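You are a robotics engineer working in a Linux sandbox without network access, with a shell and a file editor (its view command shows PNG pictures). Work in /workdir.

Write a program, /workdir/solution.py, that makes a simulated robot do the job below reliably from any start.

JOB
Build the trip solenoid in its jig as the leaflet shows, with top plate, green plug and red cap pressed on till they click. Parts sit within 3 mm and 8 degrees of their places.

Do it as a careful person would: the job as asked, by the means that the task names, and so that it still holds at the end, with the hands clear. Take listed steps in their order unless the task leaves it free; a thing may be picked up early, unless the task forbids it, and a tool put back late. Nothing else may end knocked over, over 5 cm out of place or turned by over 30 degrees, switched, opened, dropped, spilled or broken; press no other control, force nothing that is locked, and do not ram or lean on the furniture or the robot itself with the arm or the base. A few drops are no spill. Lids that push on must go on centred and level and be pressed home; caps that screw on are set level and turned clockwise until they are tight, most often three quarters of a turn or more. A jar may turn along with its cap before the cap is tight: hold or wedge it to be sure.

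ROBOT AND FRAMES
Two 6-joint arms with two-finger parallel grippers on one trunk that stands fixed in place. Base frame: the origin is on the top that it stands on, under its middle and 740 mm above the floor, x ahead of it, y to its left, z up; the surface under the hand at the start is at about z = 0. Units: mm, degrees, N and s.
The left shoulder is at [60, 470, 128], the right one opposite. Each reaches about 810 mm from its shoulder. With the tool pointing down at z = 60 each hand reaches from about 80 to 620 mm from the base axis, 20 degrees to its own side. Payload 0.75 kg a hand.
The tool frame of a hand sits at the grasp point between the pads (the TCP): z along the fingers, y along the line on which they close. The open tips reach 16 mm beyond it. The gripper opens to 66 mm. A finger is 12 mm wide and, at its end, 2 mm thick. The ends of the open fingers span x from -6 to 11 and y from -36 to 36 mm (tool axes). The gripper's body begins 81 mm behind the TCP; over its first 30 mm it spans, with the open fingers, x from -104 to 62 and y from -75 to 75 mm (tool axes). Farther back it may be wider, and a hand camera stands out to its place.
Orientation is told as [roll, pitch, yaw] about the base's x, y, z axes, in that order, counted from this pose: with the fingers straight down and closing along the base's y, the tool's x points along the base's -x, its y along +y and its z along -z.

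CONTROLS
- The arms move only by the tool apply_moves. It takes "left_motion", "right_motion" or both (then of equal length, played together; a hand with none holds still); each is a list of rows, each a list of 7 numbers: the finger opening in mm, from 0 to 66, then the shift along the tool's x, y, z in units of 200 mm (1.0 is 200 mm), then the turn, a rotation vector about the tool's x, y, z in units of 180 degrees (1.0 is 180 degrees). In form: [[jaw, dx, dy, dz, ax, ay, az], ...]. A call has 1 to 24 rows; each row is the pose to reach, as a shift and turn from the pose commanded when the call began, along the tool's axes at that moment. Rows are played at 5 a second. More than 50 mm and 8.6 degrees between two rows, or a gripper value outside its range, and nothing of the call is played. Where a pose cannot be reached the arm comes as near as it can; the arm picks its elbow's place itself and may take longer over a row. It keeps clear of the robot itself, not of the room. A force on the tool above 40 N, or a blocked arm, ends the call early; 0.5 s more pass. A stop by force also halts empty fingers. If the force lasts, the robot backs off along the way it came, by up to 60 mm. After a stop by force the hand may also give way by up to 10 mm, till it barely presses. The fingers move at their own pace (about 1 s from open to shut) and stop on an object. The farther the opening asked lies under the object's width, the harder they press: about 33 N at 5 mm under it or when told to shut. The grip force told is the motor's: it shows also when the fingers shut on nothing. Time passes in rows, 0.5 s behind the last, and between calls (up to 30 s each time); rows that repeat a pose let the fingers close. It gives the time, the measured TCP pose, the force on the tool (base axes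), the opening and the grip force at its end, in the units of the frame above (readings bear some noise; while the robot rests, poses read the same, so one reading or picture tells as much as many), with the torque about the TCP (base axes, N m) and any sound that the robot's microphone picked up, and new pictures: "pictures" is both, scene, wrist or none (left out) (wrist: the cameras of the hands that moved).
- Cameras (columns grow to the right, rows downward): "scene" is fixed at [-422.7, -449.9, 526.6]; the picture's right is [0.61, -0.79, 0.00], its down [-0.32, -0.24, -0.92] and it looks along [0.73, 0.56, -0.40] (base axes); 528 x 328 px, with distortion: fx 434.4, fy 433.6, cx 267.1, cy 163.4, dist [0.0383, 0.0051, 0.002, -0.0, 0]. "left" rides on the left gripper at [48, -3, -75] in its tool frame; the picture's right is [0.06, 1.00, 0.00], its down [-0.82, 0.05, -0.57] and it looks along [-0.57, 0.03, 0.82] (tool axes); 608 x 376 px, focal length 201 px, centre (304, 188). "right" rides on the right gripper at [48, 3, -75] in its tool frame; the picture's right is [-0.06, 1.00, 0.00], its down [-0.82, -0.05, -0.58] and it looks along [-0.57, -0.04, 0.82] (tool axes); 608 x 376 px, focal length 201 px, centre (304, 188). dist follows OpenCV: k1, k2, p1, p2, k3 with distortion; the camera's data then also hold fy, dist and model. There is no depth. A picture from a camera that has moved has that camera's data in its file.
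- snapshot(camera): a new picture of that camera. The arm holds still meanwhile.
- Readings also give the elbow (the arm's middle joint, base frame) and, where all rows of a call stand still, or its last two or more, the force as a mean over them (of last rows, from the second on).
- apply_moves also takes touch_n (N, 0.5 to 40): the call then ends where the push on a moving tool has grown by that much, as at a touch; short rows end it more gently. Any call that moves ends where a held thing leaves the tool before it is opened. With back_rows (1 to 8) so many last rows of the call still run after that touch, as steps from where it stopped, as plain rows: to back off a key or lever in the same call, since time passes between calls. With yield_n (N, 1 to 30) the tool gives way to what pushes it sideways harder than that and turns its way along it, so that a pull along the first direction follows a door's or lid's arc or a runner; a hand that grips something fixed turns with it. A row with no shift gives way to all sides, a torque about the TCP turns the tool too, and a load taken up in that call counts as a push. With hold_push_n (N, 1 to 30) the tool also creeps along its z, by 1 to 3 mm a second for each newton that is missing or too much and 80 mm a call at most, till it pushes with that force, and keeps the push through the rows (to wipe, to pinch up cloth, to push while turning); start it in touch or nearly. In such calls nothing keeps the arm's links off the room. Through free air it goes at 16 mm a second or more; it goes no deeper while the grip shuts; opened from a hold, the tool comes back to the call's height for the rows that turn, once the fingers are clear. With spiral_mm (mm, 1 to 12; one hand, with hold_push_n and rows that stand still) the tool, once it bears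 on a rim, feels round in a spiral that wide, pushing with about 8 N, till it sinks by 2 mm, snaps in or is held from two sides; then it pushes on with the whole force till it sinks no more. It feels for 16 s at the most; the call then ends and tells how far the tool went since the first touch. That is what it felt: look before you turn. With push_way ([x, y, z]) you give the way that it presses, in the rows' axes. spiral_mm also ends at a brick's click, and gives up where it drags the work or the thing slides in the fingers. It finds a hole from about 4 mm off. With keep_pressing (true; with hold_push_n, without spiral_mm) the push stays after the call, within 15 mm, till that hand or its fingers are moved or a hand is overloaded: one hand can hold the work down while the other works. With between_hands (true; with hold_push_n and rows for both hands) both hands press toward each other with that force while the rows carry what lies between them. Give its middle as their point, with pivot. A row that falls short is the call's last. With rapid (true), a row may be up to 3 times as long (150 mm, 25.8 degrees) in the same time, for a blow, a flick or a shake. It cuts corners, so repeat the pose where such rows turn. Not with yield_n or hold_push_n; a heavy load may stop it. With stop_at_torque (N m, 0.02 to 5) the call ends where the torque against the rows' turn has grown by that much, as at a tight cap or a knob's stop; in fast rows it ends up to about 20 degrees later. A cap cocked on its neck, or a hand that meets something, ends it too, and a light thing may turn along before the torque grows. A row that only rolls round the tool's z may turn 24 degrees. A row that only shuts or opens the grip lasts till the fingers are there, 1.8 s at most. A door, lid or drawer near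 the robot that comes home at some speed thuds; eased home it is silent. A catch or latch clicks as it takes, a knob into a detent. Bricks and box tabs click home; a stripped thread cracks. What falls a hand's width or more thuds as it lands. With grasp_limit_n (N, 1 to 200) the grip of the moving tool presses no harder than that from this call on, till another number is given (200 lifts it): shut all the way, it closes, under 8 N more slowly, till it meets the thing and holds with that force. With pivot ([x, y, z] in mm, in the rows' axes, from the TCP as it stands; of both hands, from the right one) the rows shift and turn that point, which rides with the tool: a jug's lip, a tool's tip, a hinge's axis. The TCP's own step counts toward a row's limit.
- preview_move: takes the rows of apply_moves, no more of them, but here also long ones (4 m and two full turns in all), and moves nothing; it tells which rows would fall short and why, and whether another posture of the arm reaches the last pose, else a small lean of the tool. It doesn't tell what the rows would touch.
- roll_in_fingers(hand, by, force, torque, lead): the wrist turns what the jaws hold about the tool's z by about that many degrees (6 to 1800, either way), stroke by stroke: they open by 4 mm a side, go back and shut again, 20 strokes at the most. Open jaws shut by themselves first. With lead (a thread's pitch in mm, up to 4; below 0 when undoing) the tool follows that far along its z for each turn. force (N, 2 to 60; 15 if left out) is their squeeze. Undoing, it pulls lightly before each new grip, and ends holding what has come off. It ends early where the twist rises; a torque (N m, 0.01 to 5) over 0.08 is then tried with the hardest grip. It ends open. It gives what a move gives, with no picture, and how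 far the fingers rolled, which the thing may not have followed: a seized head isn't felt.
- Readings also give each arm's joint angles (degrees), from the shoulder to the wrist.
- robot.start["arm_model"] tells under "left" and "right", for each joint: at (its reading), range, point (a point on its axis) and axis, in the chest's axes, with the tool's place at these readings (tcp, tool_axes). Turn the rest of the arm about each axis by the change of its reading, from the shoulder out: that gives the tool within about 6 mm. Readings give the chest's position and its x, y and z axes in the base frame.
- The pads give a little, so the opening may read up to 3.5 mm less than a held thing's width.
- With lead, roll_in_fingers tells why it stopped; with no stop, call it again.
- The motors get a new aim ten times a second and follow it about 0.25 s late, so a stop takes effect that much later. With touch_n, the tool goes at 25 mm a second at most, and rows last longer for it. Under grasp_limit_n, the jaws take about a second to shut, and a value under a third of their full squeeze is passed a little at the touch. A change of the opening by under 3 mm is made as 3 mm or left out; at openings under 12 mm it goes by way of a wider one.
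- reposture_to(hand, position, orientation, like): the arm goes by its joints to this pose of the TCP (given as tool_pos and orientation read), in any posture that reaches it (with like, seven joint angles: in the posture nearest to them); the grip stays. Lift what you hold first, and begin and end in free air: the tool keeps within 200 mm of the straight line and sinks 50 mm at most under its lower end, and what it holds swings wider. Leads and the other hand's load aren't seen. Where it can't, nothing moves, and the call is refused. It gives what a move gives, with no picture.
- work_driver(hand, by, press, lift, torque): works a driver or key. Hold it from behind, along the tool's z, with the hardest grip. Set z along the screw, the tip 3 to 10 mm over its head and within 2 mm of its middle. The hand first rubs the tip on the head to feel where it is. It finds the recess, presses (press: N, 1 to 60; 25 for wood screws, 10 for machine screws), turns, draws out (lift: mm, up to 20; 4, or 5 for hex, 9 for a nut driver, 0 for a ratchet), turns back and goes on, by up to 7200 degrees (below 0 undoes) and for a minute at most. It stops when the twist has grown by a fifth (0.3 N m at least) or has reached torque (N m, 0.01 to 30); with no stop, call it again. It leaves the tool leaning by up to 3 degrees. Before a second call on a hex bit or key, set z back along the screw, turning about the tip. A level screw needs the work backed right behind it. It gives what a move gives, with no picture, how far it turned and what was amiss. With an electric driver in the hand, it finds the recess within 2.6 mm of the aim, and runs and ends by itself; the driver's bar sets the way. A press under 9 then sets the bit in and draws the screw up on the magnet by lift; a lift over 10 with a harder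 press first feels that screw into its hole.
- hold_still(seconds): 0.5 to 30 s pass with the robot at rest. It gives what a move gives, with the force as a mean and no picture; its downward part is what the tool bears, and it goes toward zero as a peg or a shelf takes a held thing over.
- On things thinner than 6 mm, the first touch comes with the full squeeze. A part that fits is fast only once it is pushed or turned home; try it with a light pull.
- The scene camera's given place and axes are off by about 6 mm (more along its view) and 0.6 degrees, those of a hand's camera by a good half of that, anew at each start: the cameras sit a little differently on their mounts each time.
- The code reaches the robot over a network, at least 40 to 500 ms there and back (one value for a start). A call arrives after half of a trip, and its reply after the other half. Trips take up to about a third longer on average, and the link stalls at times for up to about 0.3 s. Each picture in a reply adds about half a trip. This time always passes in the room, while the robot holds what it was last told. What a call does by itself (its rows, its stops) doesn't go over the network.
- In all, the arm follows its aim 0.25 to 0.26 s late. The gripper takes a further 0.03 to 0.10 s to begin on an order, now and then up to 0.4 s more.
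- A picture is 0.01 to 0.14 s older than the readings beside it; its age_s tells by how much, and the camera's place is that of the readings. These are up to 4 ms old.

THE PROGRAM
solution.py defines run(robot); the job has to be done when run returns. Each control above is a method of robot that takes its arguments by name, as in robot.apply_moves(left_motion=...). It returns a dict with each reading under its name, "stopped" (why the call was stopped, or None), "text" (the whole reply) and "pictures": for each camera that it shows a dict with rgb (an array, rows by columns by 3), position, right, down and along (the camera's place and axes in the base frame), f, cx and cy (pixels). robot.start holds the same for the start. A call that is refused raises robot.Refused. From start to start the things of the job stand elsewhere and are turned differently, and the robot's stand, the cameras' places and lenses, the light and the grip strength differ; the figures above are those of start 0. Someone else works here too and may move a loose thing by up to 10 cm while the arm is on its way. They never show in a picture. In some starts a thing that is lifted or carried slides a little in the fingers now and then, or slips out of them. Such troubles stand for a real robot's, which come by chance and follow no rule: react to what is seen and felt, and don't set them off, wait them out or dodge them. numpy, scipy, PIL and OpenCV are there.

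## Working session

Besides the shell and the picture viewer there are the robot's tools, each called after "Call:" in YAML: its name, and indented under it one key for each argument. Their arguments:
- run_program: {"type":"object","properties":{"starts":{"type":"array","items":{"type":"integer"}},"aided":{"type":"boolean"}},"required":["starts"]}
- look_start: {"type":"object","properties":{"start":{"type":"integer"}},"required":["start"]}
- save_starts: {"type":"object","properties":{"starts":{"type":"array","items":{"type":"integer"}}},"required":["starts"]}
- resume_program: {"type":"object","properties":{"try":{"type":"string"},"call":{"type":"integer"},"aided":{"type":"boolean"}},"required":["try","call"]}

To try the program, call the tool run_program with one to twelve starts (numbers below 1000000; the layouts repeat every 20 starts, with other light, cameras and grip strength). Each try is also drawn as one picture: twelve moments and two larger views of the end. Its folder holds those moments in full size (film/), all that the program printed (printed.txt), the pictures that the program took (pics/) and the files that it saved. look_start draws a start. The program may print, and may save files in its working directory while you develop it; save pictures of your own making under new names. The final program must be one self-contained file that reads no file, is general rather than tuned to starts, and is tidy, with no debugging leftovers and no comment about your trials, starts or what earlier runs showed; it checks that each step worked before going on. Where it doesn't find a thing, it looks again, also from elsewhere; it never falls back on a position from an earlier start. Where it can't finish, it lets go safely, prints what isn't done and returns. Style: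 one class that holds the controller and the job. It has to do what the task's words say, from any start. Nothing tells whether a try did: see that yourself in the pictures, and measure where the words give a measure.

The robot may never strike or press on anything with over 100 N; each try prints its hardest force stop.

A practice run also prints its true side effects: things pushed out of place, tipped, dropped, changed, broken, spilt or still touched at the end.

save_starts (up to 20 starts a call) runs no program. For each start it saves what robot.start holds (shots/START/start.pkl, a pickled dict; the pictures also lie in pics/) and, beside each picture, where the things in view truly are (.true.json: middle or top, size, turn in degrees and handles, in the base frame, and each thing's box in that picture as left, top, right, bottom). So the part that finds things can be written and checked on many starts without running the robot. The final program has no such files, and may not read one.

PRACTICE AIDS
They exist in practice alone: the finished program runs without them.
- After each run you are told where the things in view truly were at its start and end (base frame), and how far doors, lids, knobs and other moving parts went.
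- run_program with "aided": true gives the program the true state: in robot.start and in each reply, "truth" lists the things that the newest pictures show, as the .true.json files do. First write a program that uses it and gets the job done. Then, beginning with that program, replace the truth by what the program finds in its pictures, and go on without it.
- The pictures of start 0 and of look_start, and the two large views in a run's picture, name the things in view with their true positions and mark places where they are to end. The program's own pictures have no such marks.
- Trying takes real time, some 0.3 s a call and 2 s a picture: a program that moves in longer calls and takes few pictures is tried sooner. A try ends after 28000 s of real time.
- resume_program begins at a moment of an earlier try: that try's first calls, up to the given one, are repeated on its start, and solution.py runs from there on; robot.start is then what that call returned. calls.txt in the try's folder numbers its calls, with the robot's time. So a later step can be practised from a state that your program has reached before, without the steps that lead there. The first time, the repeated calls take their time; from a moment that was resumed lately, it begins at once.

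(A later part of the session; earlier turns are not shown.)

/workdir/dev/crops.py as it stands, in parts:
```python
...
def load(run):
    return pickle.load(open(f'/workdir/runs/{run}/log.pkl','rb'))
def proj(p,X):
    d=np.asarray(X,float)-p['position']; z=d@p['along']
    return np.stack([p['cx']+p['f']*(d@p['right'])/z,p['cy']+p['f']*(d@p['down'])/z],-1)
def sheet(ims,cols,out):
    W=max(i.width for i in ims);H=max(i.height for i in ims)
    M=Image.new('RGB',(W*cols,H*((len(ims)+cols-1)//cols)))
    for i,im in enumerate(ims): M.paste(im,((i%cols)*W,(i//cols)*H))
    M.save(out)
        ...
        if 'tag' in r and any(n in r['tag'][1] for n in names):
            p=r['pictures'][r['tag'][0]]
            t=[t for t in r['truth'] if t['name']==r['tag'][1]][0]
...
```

View /workdir/pics/m.png

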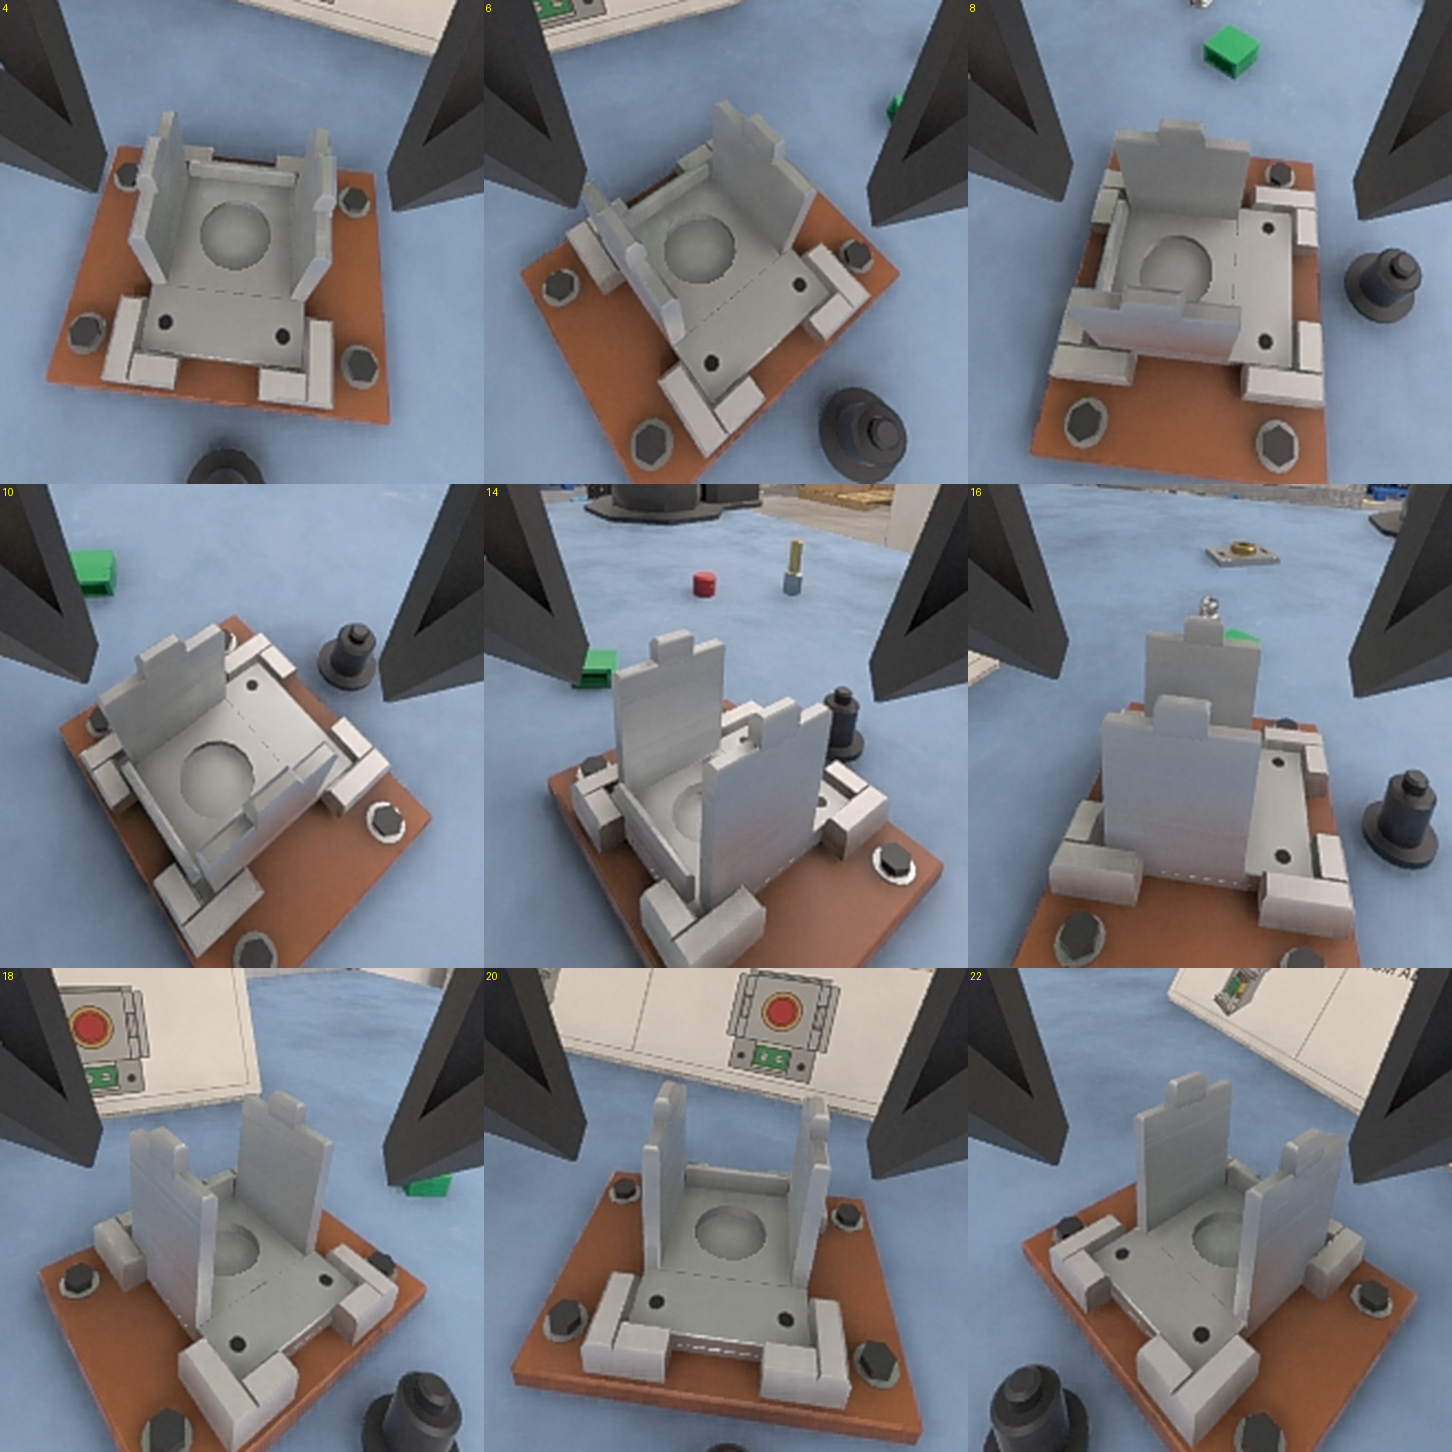

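```bash
cd /workdir; python3 dev/crops.py 005_start0 70 2.6 5 coil; cp pics/m.png pics/m1.png;  python3 dev/crops.py 005_start0 36 4 6 plug core spring cap plunger; cp pics/m.png pics/m2.png; python3 dev/crops.py 005_start0 80 2.4 4 plate
```

```text
(no output)
```

View /workdir/pics/m1.png

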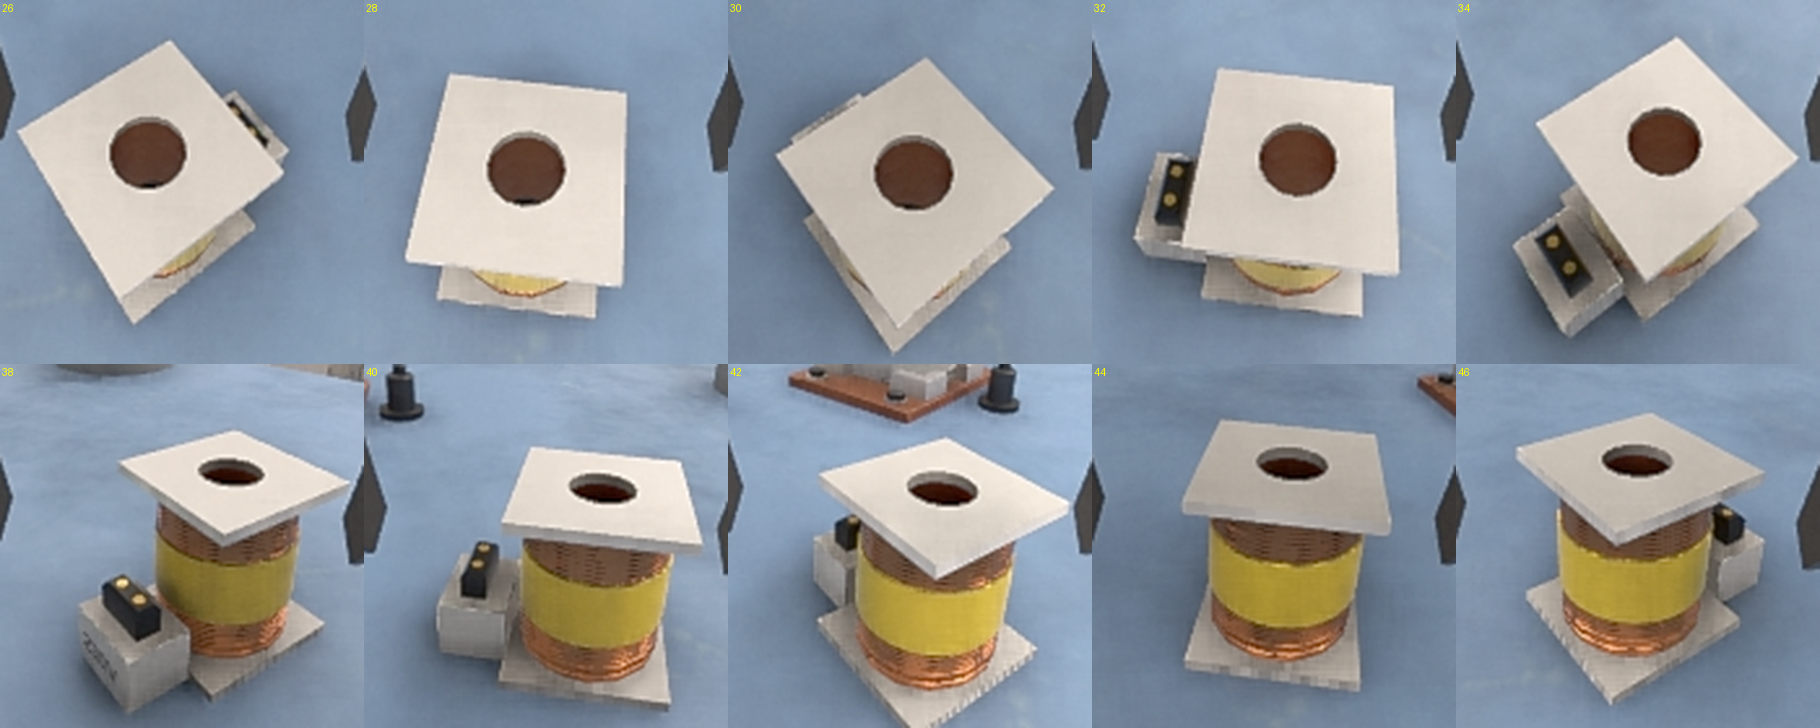

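View /workdir/pics/m2.png

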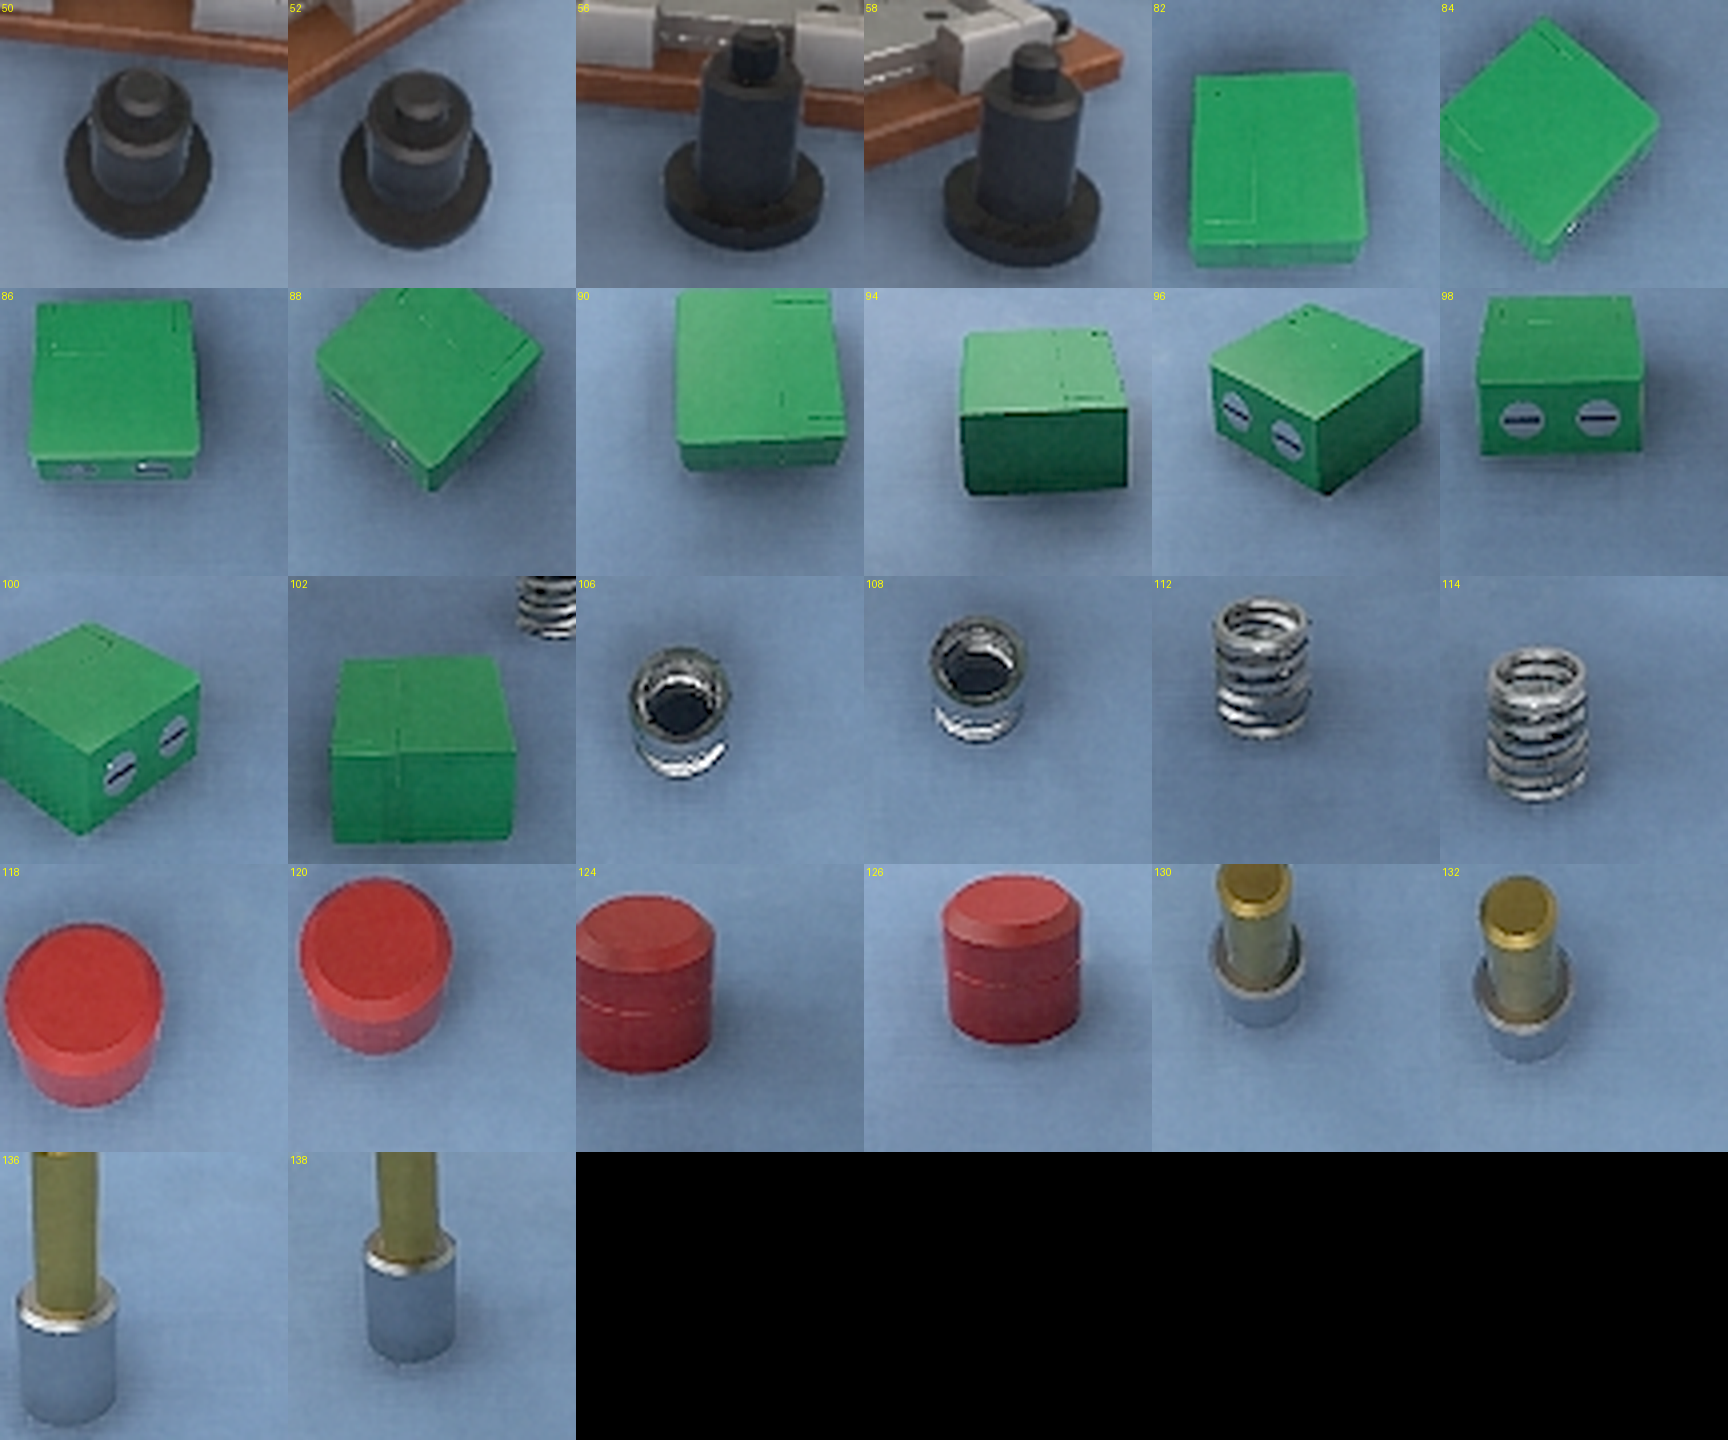

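View /workdir/pics/m.png

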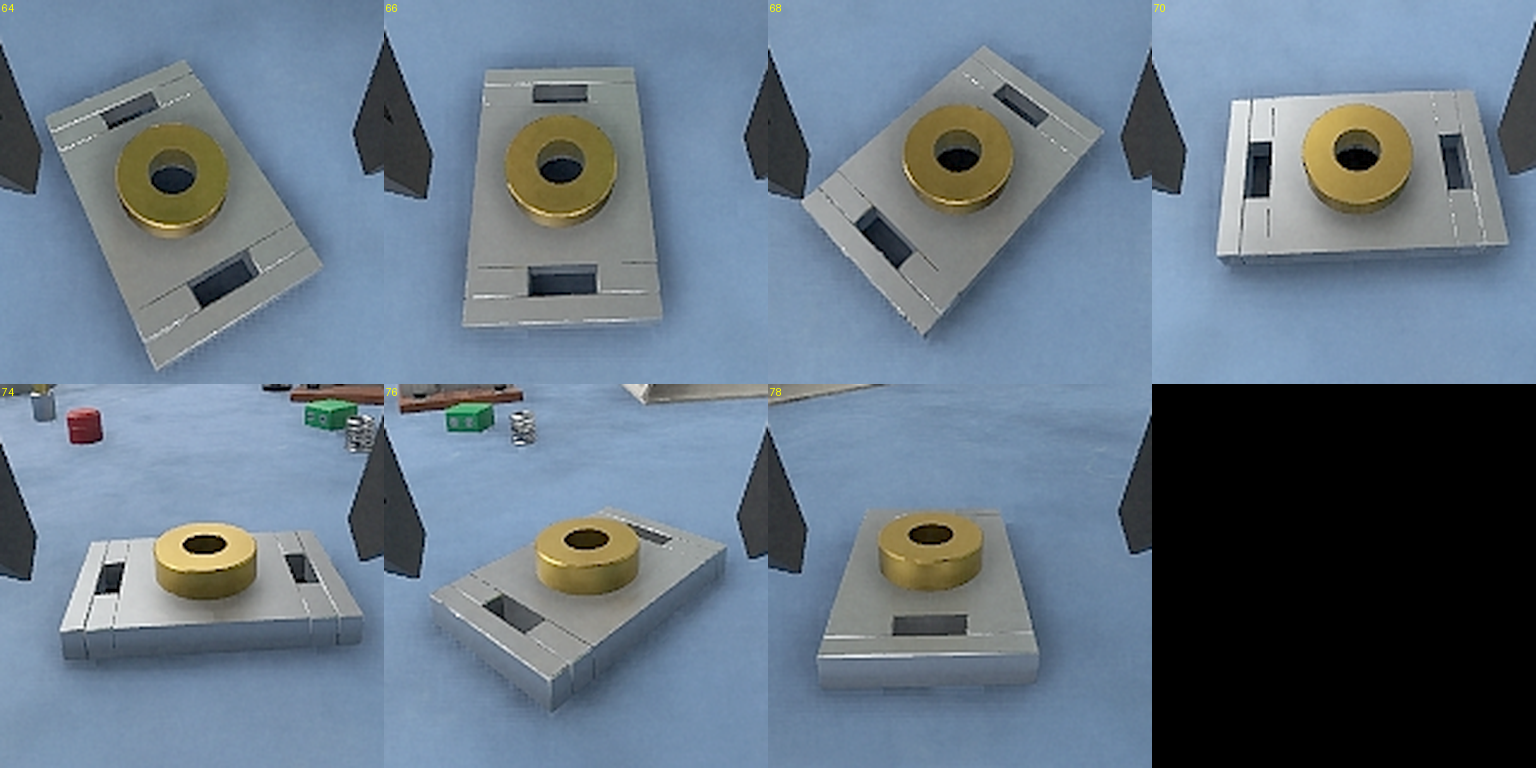

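```bash
cd /workdir; cat > dev/ba0.py <<'E'
import sys; sys.path.insert(0,'dev')
from crops import *
from scipy.optimize import least_squares
from scipy.spatial.transform import Rotation as Rot
log=load('005_start0')
obs={4:((0,0),dict(cNL=(48,380),cNR=(389,422),cFR=(373,173),cFL=(117,147),bNL=(84,332),bNR=(359,368),bFR=(355,201),bFL=(127,176),hL=(165,322),hR=(283,337),rc=(235,235))),
6:((484,0),dict(cFL=(521,272),cNR=(899,273),bFL=(558,286),bNL=(651,445),bNR=(857,254),hL=(711,363),hR=(799,285),rc=(699,248))),
8:((968,0),dict(cFL=(1032,457),cNR=(1312,164),bFL=(1085,423),bNL=(1278,446),bNR=(1280,174),hL=(1265,341),hR=(1268,228),rc=(1176,271),wRF=(1115,131),wRN=(1248,142),tRF=(1160,121),tRN=(1204,124),kNLo=(1323,375),kNLi=(1243,368),kFLi=(1135,355),kFLo=(1056,347))),
10:((0,484),dict(cNL=(430,818),cFR=(61,733),cNR=(235,616),bNL=(387,822),bFL=(254,953),hR=(252,685),rc=(217,778))),
14:((484,484),dict(cNL=(942,866),cFR=(549,778),bNL=(896,858),bFR=(594,768),hL=(822,802),wRF=(614,668),wRN=(723,641),wLN=(829,708),wLF=(710,768))),
16:((968,484),dict(bFL=(1080,940),hL=(1283,856),hR=(1278,762),wLF=(1102,716),wLN=(1259,733),wRF=(1146,633),wRN=(1260,642),cFR=(1130,704))),
18:((0,968),dict(cFL=(38,1272),cNR=(425,1290),bFL=(78,1277),hL=(238,1344),hR=(326,1280),wLN=(203,1203),wLF=(131,1133),wRN=(332,1142))),
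20:((484,968),dict(cNL=(514,1369),cNR=(922,1426),cFR=(863,1201),cFL=(617,1172),bNL=(564,1319),bNR=(878,1362),bFR=(848,1215),bFL=(624,1189),hL=(656,1302),hR=(786,1320),rc=(730,1232),wLN=(643,1153),wRN=(831,1171))),
22:((968,968),dict(cFL=(1023,1245),cNR=(1415,1298),bFR=(1372,1295),hL=(1122,1254),hR=(1201,1335),wLN=(1134,1120),wRN=(1257,1192)))}
obs[22]=((968,968),dict(cNL=(1023,1245),cFR=(1415,1298),bFR=(1372,1295),hL=(1122,1254),hR=(1201,1335),wLN=(1134,1120),wRN=(1257,1192)))
P=dict(xn=-50,xf=35,cy=55,bn=-38,bf=23,by=43,bz=13,hx=-32,hy=19,fz=14,wx=21,wz=65)
def pts(P):
    d={}
    for s,sn in((1,'L'),(-1,'R')):
        d['cN'+sn]=(P['xn'],s*P['cy'],8);d['cF'+sn]=(P['xf'],s*P['cy'],8)
        d['bN'+sn]=(P['bn'],s*P['by'],P['bz']);d['bF'+sn]=(P['bf'],s*P['by'],P['bz'])
        d['h'+sn]=(P['hx'],s*P['hy'],P['fz'])
        d['w'+sn+'N']=(-P['wx'],s*27,P['wz']);d['w'+sn+'F']=(P['wx'],s*27,P['wz'])
    d['rc']=(0,0,P['fz']); return d
keys=list(P); ks=list(obs); O=np.array([350,50,0.])
def cam(k,x):
    p=dict(log[k]['pictures']['left']); R=Rot.from_rotvec(x[:3],degrees=True).as_matrix()
    for a in('right','down','along'): p[a]=R@p[a]
    p['position']=p['position']+x[3:]; return p
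def res(x):
    Q=pts(dict(zip(keys,x))); out=[]
    for i,k in enumerate(ks):
        p0=log[k]['pictures']['left']; u,v=proj(p0,[342,50,41]); p=cam(k,x[len(keys)+6*i:][:6])
        for n,(a,b) in obs[k][1].items():
            if n in Q:
                uv=np.array([int(u+110)-(a-obs[k][0][0])/2.2-.5,int(v+110)-(b-obs[k][0][1])/2.2-.5])
                out+=list(proj(p,O+Q[n])-uv)
    return np.array(out)
r=least_squares(res,np.r_[list(P.values()),np.zeros(6*len(ks))],loss='soft_l1')
print(dict(zip(keys,r.x.round(1).tolist())),np.std(r.fun))
for i,k in enumerate(ks): print(k,r.x[len(keys)+6*i:][:6].round(1))
pickle.dump({k:cam(k,r.x[len(keys)+6*i:][:6]) for i,k in enumerate(ks)},open('dev/cams0.pkl','wb'))
import cv2
ims=[]
for k,z in((4,20),(8,20)):
    p=cam(k,r.x[len(keys)+6*ks.index(k):][:6]); S=7
    X,Y=np.meshgrid(np.arange(-60*S,45*S)/S,np.arange(60*S,-60*S,-1)/S)
    uv=proj(p,np.stack([X,Y,0*X+z],-1)+O).astype('f4')
    im=cv2.remap(p['rgb'],uv[...,0],uv[...,1],cv2.INTER_CUBIC); im=(255*(im/255.)**.7).astype('uint8')
    for g in range(-60,61,10):
        for h in range(-60,61,10): cv2.circle(im,((g+60)*S,(60-h)*S),2,(255,0,0) if g and h else (0,0,255),-1)
    ims.append(Image.fromarray(im))
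sheet(ims,2,'pics/m.png')
E
python3 dev/ba0.py
```

```text
{'xn': -54.2, 'xf': 38.1, 'cy': 58.6, 'bn': -39.5, 'bf': 22.4, 'by': 49.0, 'bz': 12.2, 'hx': -33.7, 'hy': 20.8, 'fz': 17.5, 'wx': 21.6, 'wz': 67.0} 0.5590127130867008
4 [-1.5  1.4  2.5  0.  -1.4 10.2]
6 [-1.9  1.1  2.6 -2.8  1.5  8.5]
8 [-2.5  0.6  2.4 -4.4  5.6  6.9]
10 [-1.8 -0.1  2.7 -5.7  5.8 10.2]
14 [-2.4  2.6  3.5  4.1 10.   5.1]
16 [-4.   0.9  2.7 -2.2  9.8  1.8]
18 [-2.5  1.2  3.1 -6.   4.3  5.3]
20 [-1.7  1.5  2.4 -4.8  0.5  6. ]
22 [ 0.5 -1.   1.9 -6.5 -6.9  0.8]
```

View /workdir/pics/m.png

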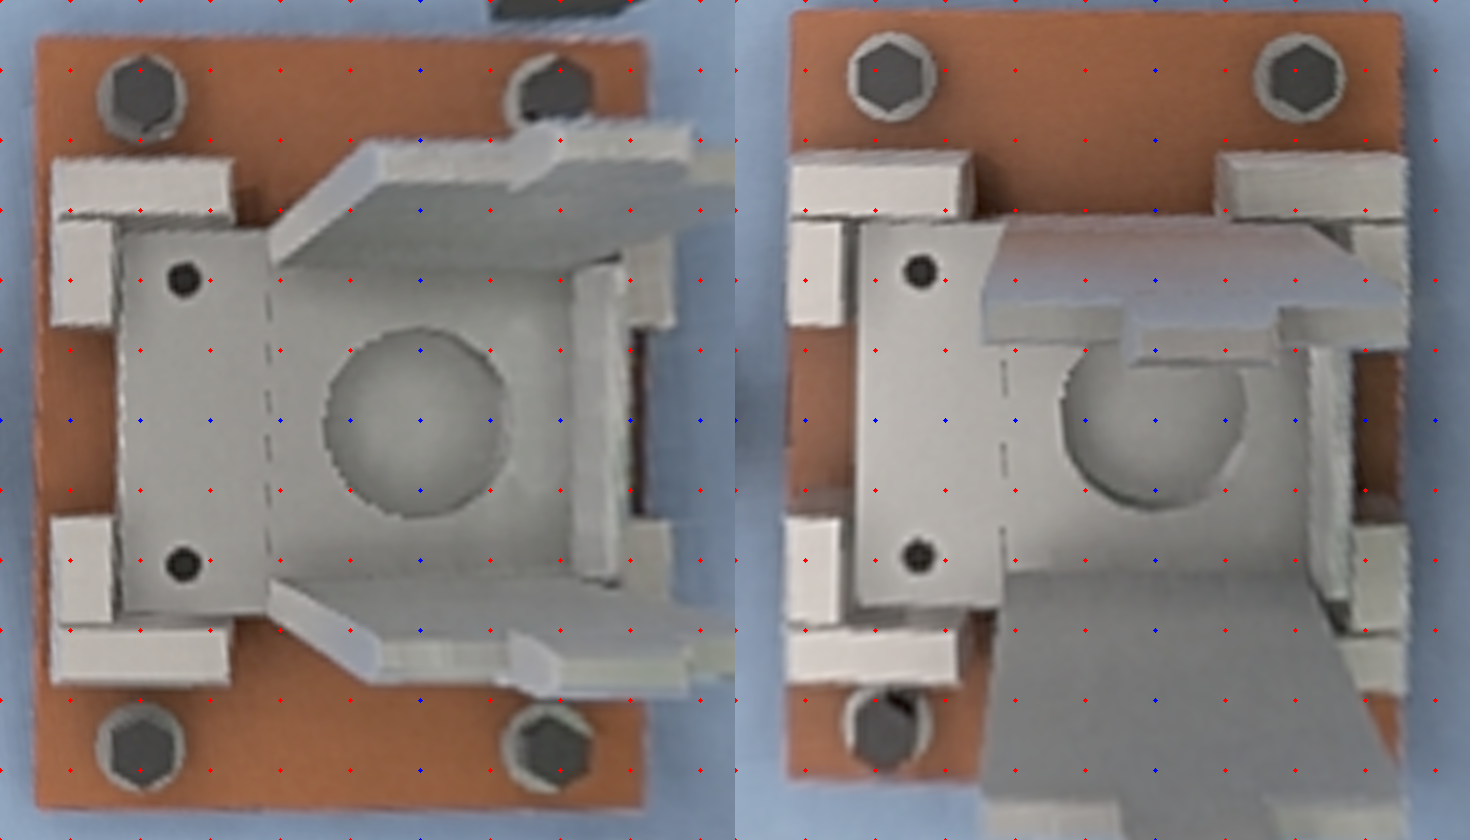

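```bash
cd /workdir; cat > dev/edge0.py <<'E'
"""offline multi-view model fitting"""
import numpy as np, cv2
from scipy.spatial.transform import Rotation as Rot
from scipy.optimize import least_squares
def box(x0,x1,y0,y1,z0,z1,edges=True): return ('box',np.array([min(x0,x1),min(y0,y1),z0],float),np.array([max(x0,x1),max(y0,y1),z1],float),edges)
def cyl(r,z0,z1,x=0,y=0,edges='tbs'): return ('cyl',r,z0,z1,x,y,edges)
def ring(r,z,x=0,y=0): return ('ring',r,z,x,y)
def line(p,q): return ('line',np.array(p,float),np.array(q,float))
def sample(model,cam,counts=None,step=1.5):
    P=[];T=[];cn=[];ids=[]
    def n_(L):
        n=counts[len(cn)] if counts else max(1,int(L/step)); cn.append(n); return n
    def ln(p,q,i):
        L=np.linalg.norm(q-p); n=n_(max(L-1.5,0)); t=(np.arange(n)+1)/(n+1)
        P.append(p+t[:,None]*(q-p)); T.append(np.tile((q-p)/max(L,1e-9),(n,1))); ids.append(np.full(n,i))
    def rg(r,z,x,y,i):
        n=n_(max(2*np.pi*r,18)); a=np.arange(n)*2*np.pi/n
        P.append(np.c_[x+r*np.cos(a),y+r*np.sin(a),0*a+z]); T.append(np.c_[-np.sin(a),np.cos(a),0*a]); ids.append(np.full(n,i))
    for i,m in enumerate(model):
        if m[0]=='box' and m[3]:
            c=np.array([m[1],m[2]])
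            for ax in range(3):
                for a in(0,1):
                    for b in(0,1):
                        p=np.zeros(3);p[(ax+1)%3]=c[a,(ax+1)%3];p[(ax+2)%3]=c[b,(ax+2)%3];q=p.copy();p[ax]=c[0,ax];q[ax]=c[1,ax]; ln(p,q,i)
        elif m[0]=='cyl':
            _,r,z0,z1,x,y,e=m
            if 't' in e: rg(r,z1,x,y,i)
            if 'b' in e: rg(r,z0,x,y,i)
            if 's' in e:
                d=cam[:2]-[x,y]; a=np.arctan2(d[1],d[0]); w=np.arccos(min(1,r/np.linalg.norm(d)))
                for s in(a+w,a-w): ln(np.array([x+r*np.cos(s),y+r*np.sin(s),z0]),np.array([x+r*np.cos(s),y+r*np.sin(s),z1]),i)
        elif m[0]=='ring': rg(*m[1:],i)
        elif m[0]=='line': ln(m[1],m[2],i)
    return np.vstack(P),np.vstack(T),cn,np.concatenate(ids)
def visible(model,cam,P,eps=.25):
    d=P-cam; d[np.abs(d)<1e-9]=1e-9; vis=np.ones(len(P),bool)
    for m in model:
        if m[0]=='box':
            a=(m[1]+eps-cam)/d;b=(m[2]-eps-cam)/d; t0=np.minimum(a,b).max(1);t1=np.maximum(a,b).min(1)
        elif m[0]=='cyl':
            _,r,z0,z1,x,y,e=m; o=cam[:2]-[x,y]; A=(d[:,:2]**2).sum(1);B=d[:,:2]@o;D=B*B-A*(o@o-(r-eps)**2); s=np.sqrt(np.maximum(D,0))
            a=(z0+min(eps,(z1-z0)/3)-cam[2])/d[:,2];b=(z1-min(eps,(z1-z0)/3)-cam[2])/d[:,2]
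            t0=np.maximum((-B-s)/A,np.minimum(a,b));t1=np.minimum((-B+s)/A,np.maximum(a,b))
        else: continue
        vis&=~((t0<t1)&(t0<1)&(t1>0))
    return vis
F=201.1
def prj(R,t,P):
    Q=P@R.T+t; return Q[:,:2]/Q[:,2:]*F+[CX,CY]
CX,CY=303.5,187.5
def prep(rgb): return cv2.GaussianBlur(np.sqrt(rgb.astype('f4')/255),(0,0),.6)
def measure(img,uv,nrm,reach):
    s=np.arange(-reach-1,reach+1.01,.5); tan=nrm[:,::-1]*[1,-1]; prof=0
    for k in(-1,0,1):
        q=(uv[:,None]+s[None,:,None]*nrm[:,None]+k*tan[:,None]).astype('f4')
        prof=prof+cv2.remap(img,q[...,0],q[...,1],cv2.INTER_CUBIC,borderMode=cv2.BORDER_REPLICATE)/3
    g=np.linalg.norm(prof[:,2:]-prof[:,:-2],axis=2); s=s[1:-1]
    pk=(g[:,1:-1]>g[:,:-2])&(g[:,1:-1]>=g[:,2:])
    sc=pk*np.sqrt(g[:,1:-1])*np.exp(-.5*(s[1:-1]/(.6*reach))**2); k=sc.argmax(1)+1; i=np.arange(len(k))
    a,b,c=g[i,k-1],g[i,k],g[i,k+1]
    return s[k]+.25*(a-c)/np.minimum(a-2*b+c,-1e-6), b*(sc.max(1)>0)
def cam2Rt(p,Ro=np.eye(3),O=np.zeros(3)):
    C=np.array([p['right'],p['down'],p['along']]); C=Rot.from_matrix(C).as_matrix(); return C@Ro, C@(O-p['position'])
def upd(R,t,x): return Rot.from_rotvec(x[:3],degrees=True).as_matrix()@R,t+x[3:]
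def corr(model,img,R,t,reach,mask=None,thr=.02):
    cam=-R.T@t; P,T,cn,ids=sample(model,cam); v=visible(model,cam,P)
    uv=prj(R,t,P); d=prj(R,t,P+T*.1)-uv; L=np.linalg.norm(d,axis=1); n=(d/L[:,None])[:,::-1]*[1,-1]
    v&=(uv>3).all(1)&(uv<[604,372]).all(1)&(L>.03)
    if mask is not None: v[v]&=~mask[uv[v,1].astype(int),uv[v,0].astype(int)]
    off,g=measure(img,uv,n,reach); ok=v&(g>thr)
    return dict(cn=cn,ok=ok,vis=v,tgt=(uv+off[:,None]*n),n=n,w=np.sqrt(np.minimum(g/.08,1)),uv=uv,ids=ids)
def fitall(mk,P,free,imgs,poses,reaches,masks=None,rotprior=.02):
    P=dict(P)
    for reach,fp in reaches:
        keys=free if fp else []
        cs=[corr(mk(P),im,R,t,reach,masks[i] if masks else None) for i,(im,(R,t)) in enumerate(zip(imgs,poses))]
        def r1(Q,i,x):
            R,t=upd(*poses[i],x);c=cs[i]; X=sample(mk(Q),-R.T@t,c['cn'])[0]
            return (((prj(R,t,X)-c['tgt'])*c['n']).sum(1)*c['w'])[c['ok']]
        nk=len(keys); x=np.zeros(nk+6*len(poses)); J=[];r0=[]
        for i in range(len(poses)):
            r=r1(P,i,np.zeros(6)); j=np.zeros((len(r),len(x)))
            for a,k in enumerate(keys): j[:,a]=(r1({**P,k:P[k]+.01},i,np.zeros(6))-r)/.01
            for a in range(6): j[:,nk+6*i+a]=(r1(P,i,np.eye(6)[a]*.01)-r)/.01
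            J.append(j);r0.append(r)
        J=np.vstack(J);r0=np.concatenate(r0)
        pr=np.r_[np.full(nk,1.),np.tile([rotprior]*3+[.01]*3,len(poses))]
        for it in range(8):
            r=r0+J@x; w=1/(1+(r/(.25*reach))**2); x=np.linalg.solve(J.T@(J*w[:,None])+np.diag(pr),-J.T@(w*r0))
        for a,k in enumerate(keys): P[k]+=x[a]
        poses=[upd(*poses[i],x[nk+6*i:][:6]) for i in range(len(poses))]
    print('med res',np.median(np.abs(r)).round(3),len(r),{k:round(float(v),2) for k,v in P.items()})
    return P,poses
def overlay(model,rgb,R,t,half,sc,mask=None,centre=None):
    from PIL import Image
    c=corr(model,prep(rgb),R,t,1.5,mask); u,v=(c['uv'][c['vis']].mean(0) if centre is None else np.array(centre)).astype(int)
    M=np.array([[-sc,0,(u+half)*sc],[0,-sc,(v+half)*sc]],float)
    im=cv2.warpAffine((255*(rgb/255.)**.7).astype('uint8'),M,(int(2*half*sc),)*2,flags=cv2.INTER_CUBIC)
    for p,q,ok in zip(c['uv'][c['vis']],c['tgt'][c['vis']],c['ok'][c['vis']]):
        a=M@[*p,1]; cv2.circle(im,(int(a[0]*16),int(a[1]*16)),14,(0,255,0) if ok and np.linalg.norm(p-q)<.6 else (255,0,0),-1,cv2.LINE_AA,4)
    return Image.fromarray(im)
E
cat > dev/fitjig.py <<'E'
import sys; sys.path.insert(0,'dev')
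from crops import *; from edge0 import *
log=load('005_start0'); cams=pickle.load(open('dev/cams0.pkl','rb'))
P=dict(xn=-53.,xf=37.,cy=57.5,pz0=0.,bn=-38.7,bf=22.,by=48.,wr=6.,wz1=9.,hx=-33.,hy=20.,hr=2.4,fz=17.,wx=21.,wz=65.5,wi=22.,tx=7.,rr=13.5,yn=-42.,
 kn=-51.5,kn1=-26.,kn2=-43.,ky0=28.,ky1=36.5,ky2=13.5,kz=20.,kf=35.,kf1=9.5,kf2=26.5,l0=22.,l1=25.5,lz=23.,ly=22.,wo=27.,pz=8.,tz=73.)
def mk(P):
    g=type('g',(),P); m=[box(g.xn,g.xf,-g.cy,g.cy,g.pz0,g.pz),box(g.yn,g.wx,-g.wo,g.wo,g.pz,g.fz,False),box(g.l0,g.l1,-g.ly,g.ly,g.fz,g.lz),ring(g.rr,g.fz),line((g.yn,-27,g.fz),(g.yn,27,g.fz)),line((g.yn,-27,g.pz),(g.yn,27,g.pz))]
    for s in(1,-1):
        m+=[box(-g.wx,g.wx,s*g.wi,s*g.wo,g.fz,g.wz),box(-g.tx,g.tx,s*g.wi,s*g.wo,g.wz-3,g.tz),ring(g.hr,g.fz,g.hx,s*g.hy),line((g.yn,s*g.wo,g.fz),(-g.wx,s*g.wo,g.fz)),line((g.yn,s*g.wo,g.pz),(g.wx,s*g.wo,g.pz)),
         box(g.kn,g.kn1,s*g.ky0,s*g.ky1,g.pz,g.kz),box(g.kn,g.kn2,s*g.ky2,s*g.ky0,g.pz,g.kz),box(g.kf,g.kf1,s*g.ky0,s*g.ky1,g.pz,g.kz),box(g.kf,g.kf2,s*g.ky2,s*g.ky0,g.pz,g.kz)]
        for x in(g.bn,g.bf): m+=[ring(g.wr,g.wz1,x,s*g.by),cyl(4.8,9,13,x,s*g.by,'')]
    return m
if __name__=='__main__':
    ks=list(cams); rgbs=[log[k]['pictures']['left']['rgb'] for k in ks]; imgs=[prep(r) for r in rgbs]
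    poses=[cam2Rt(cams[k],O=np.array([350,50,0.])) for k in ks]
    poses=[(R,t*.98) for R,t in poses]
    free=[k for k in P if k not in('pz','tz')]
    P,poses=fitall(mk,P,free,imgs,poses,[(4,0),(3,0),(3,1),(2.5,1),(2,1),(2,1),(1.5,1),(1.5,1),(1.5,1)])
    sheet([overlay(mk(P),rgbs[i],*poses[i],95,4) for i in(0,2,4,7)],2,'pics/m.png')
E
time python3 dev/fitjig.py
```

```text
med res 0.231 10156 {'xn': -53.91, 'xf': 36.85, 'cy': 57.69, 'pz0': -1.15, 'bn': -39.77, 'bf': 21.02, 'by': 48.68, 'wr': 5.83, 'wz1': 8.99, 'hx': -33.5, 'hy': 20.35, 'hr': 2.27, 'fz': 16.18, 'wx': 21.4, 'wz': 65.27, 'wi': 22.13, 'tx': 7.12, 'rr': 13.54, 'yn': -42.55, 'kn': -52.26, 'kn1': -27.52, 'kn2': -44.06, 'ky0': 28.96, 'ky1': 36.97, 'ky2': 13.48, 'kz': 19.87, 'kf': 34.87, 'kf1': 9.53, 'kf2': 27.01, 'l0': 21.99, 'l1': 25.74, 'lz': 23.33, 'ly': 22.18, 'wo': 27.41, 'pz': 8.0, 'tz': 73.0}
real	0m9.938s
user	0m11.157s
sys	0m0.191s
```

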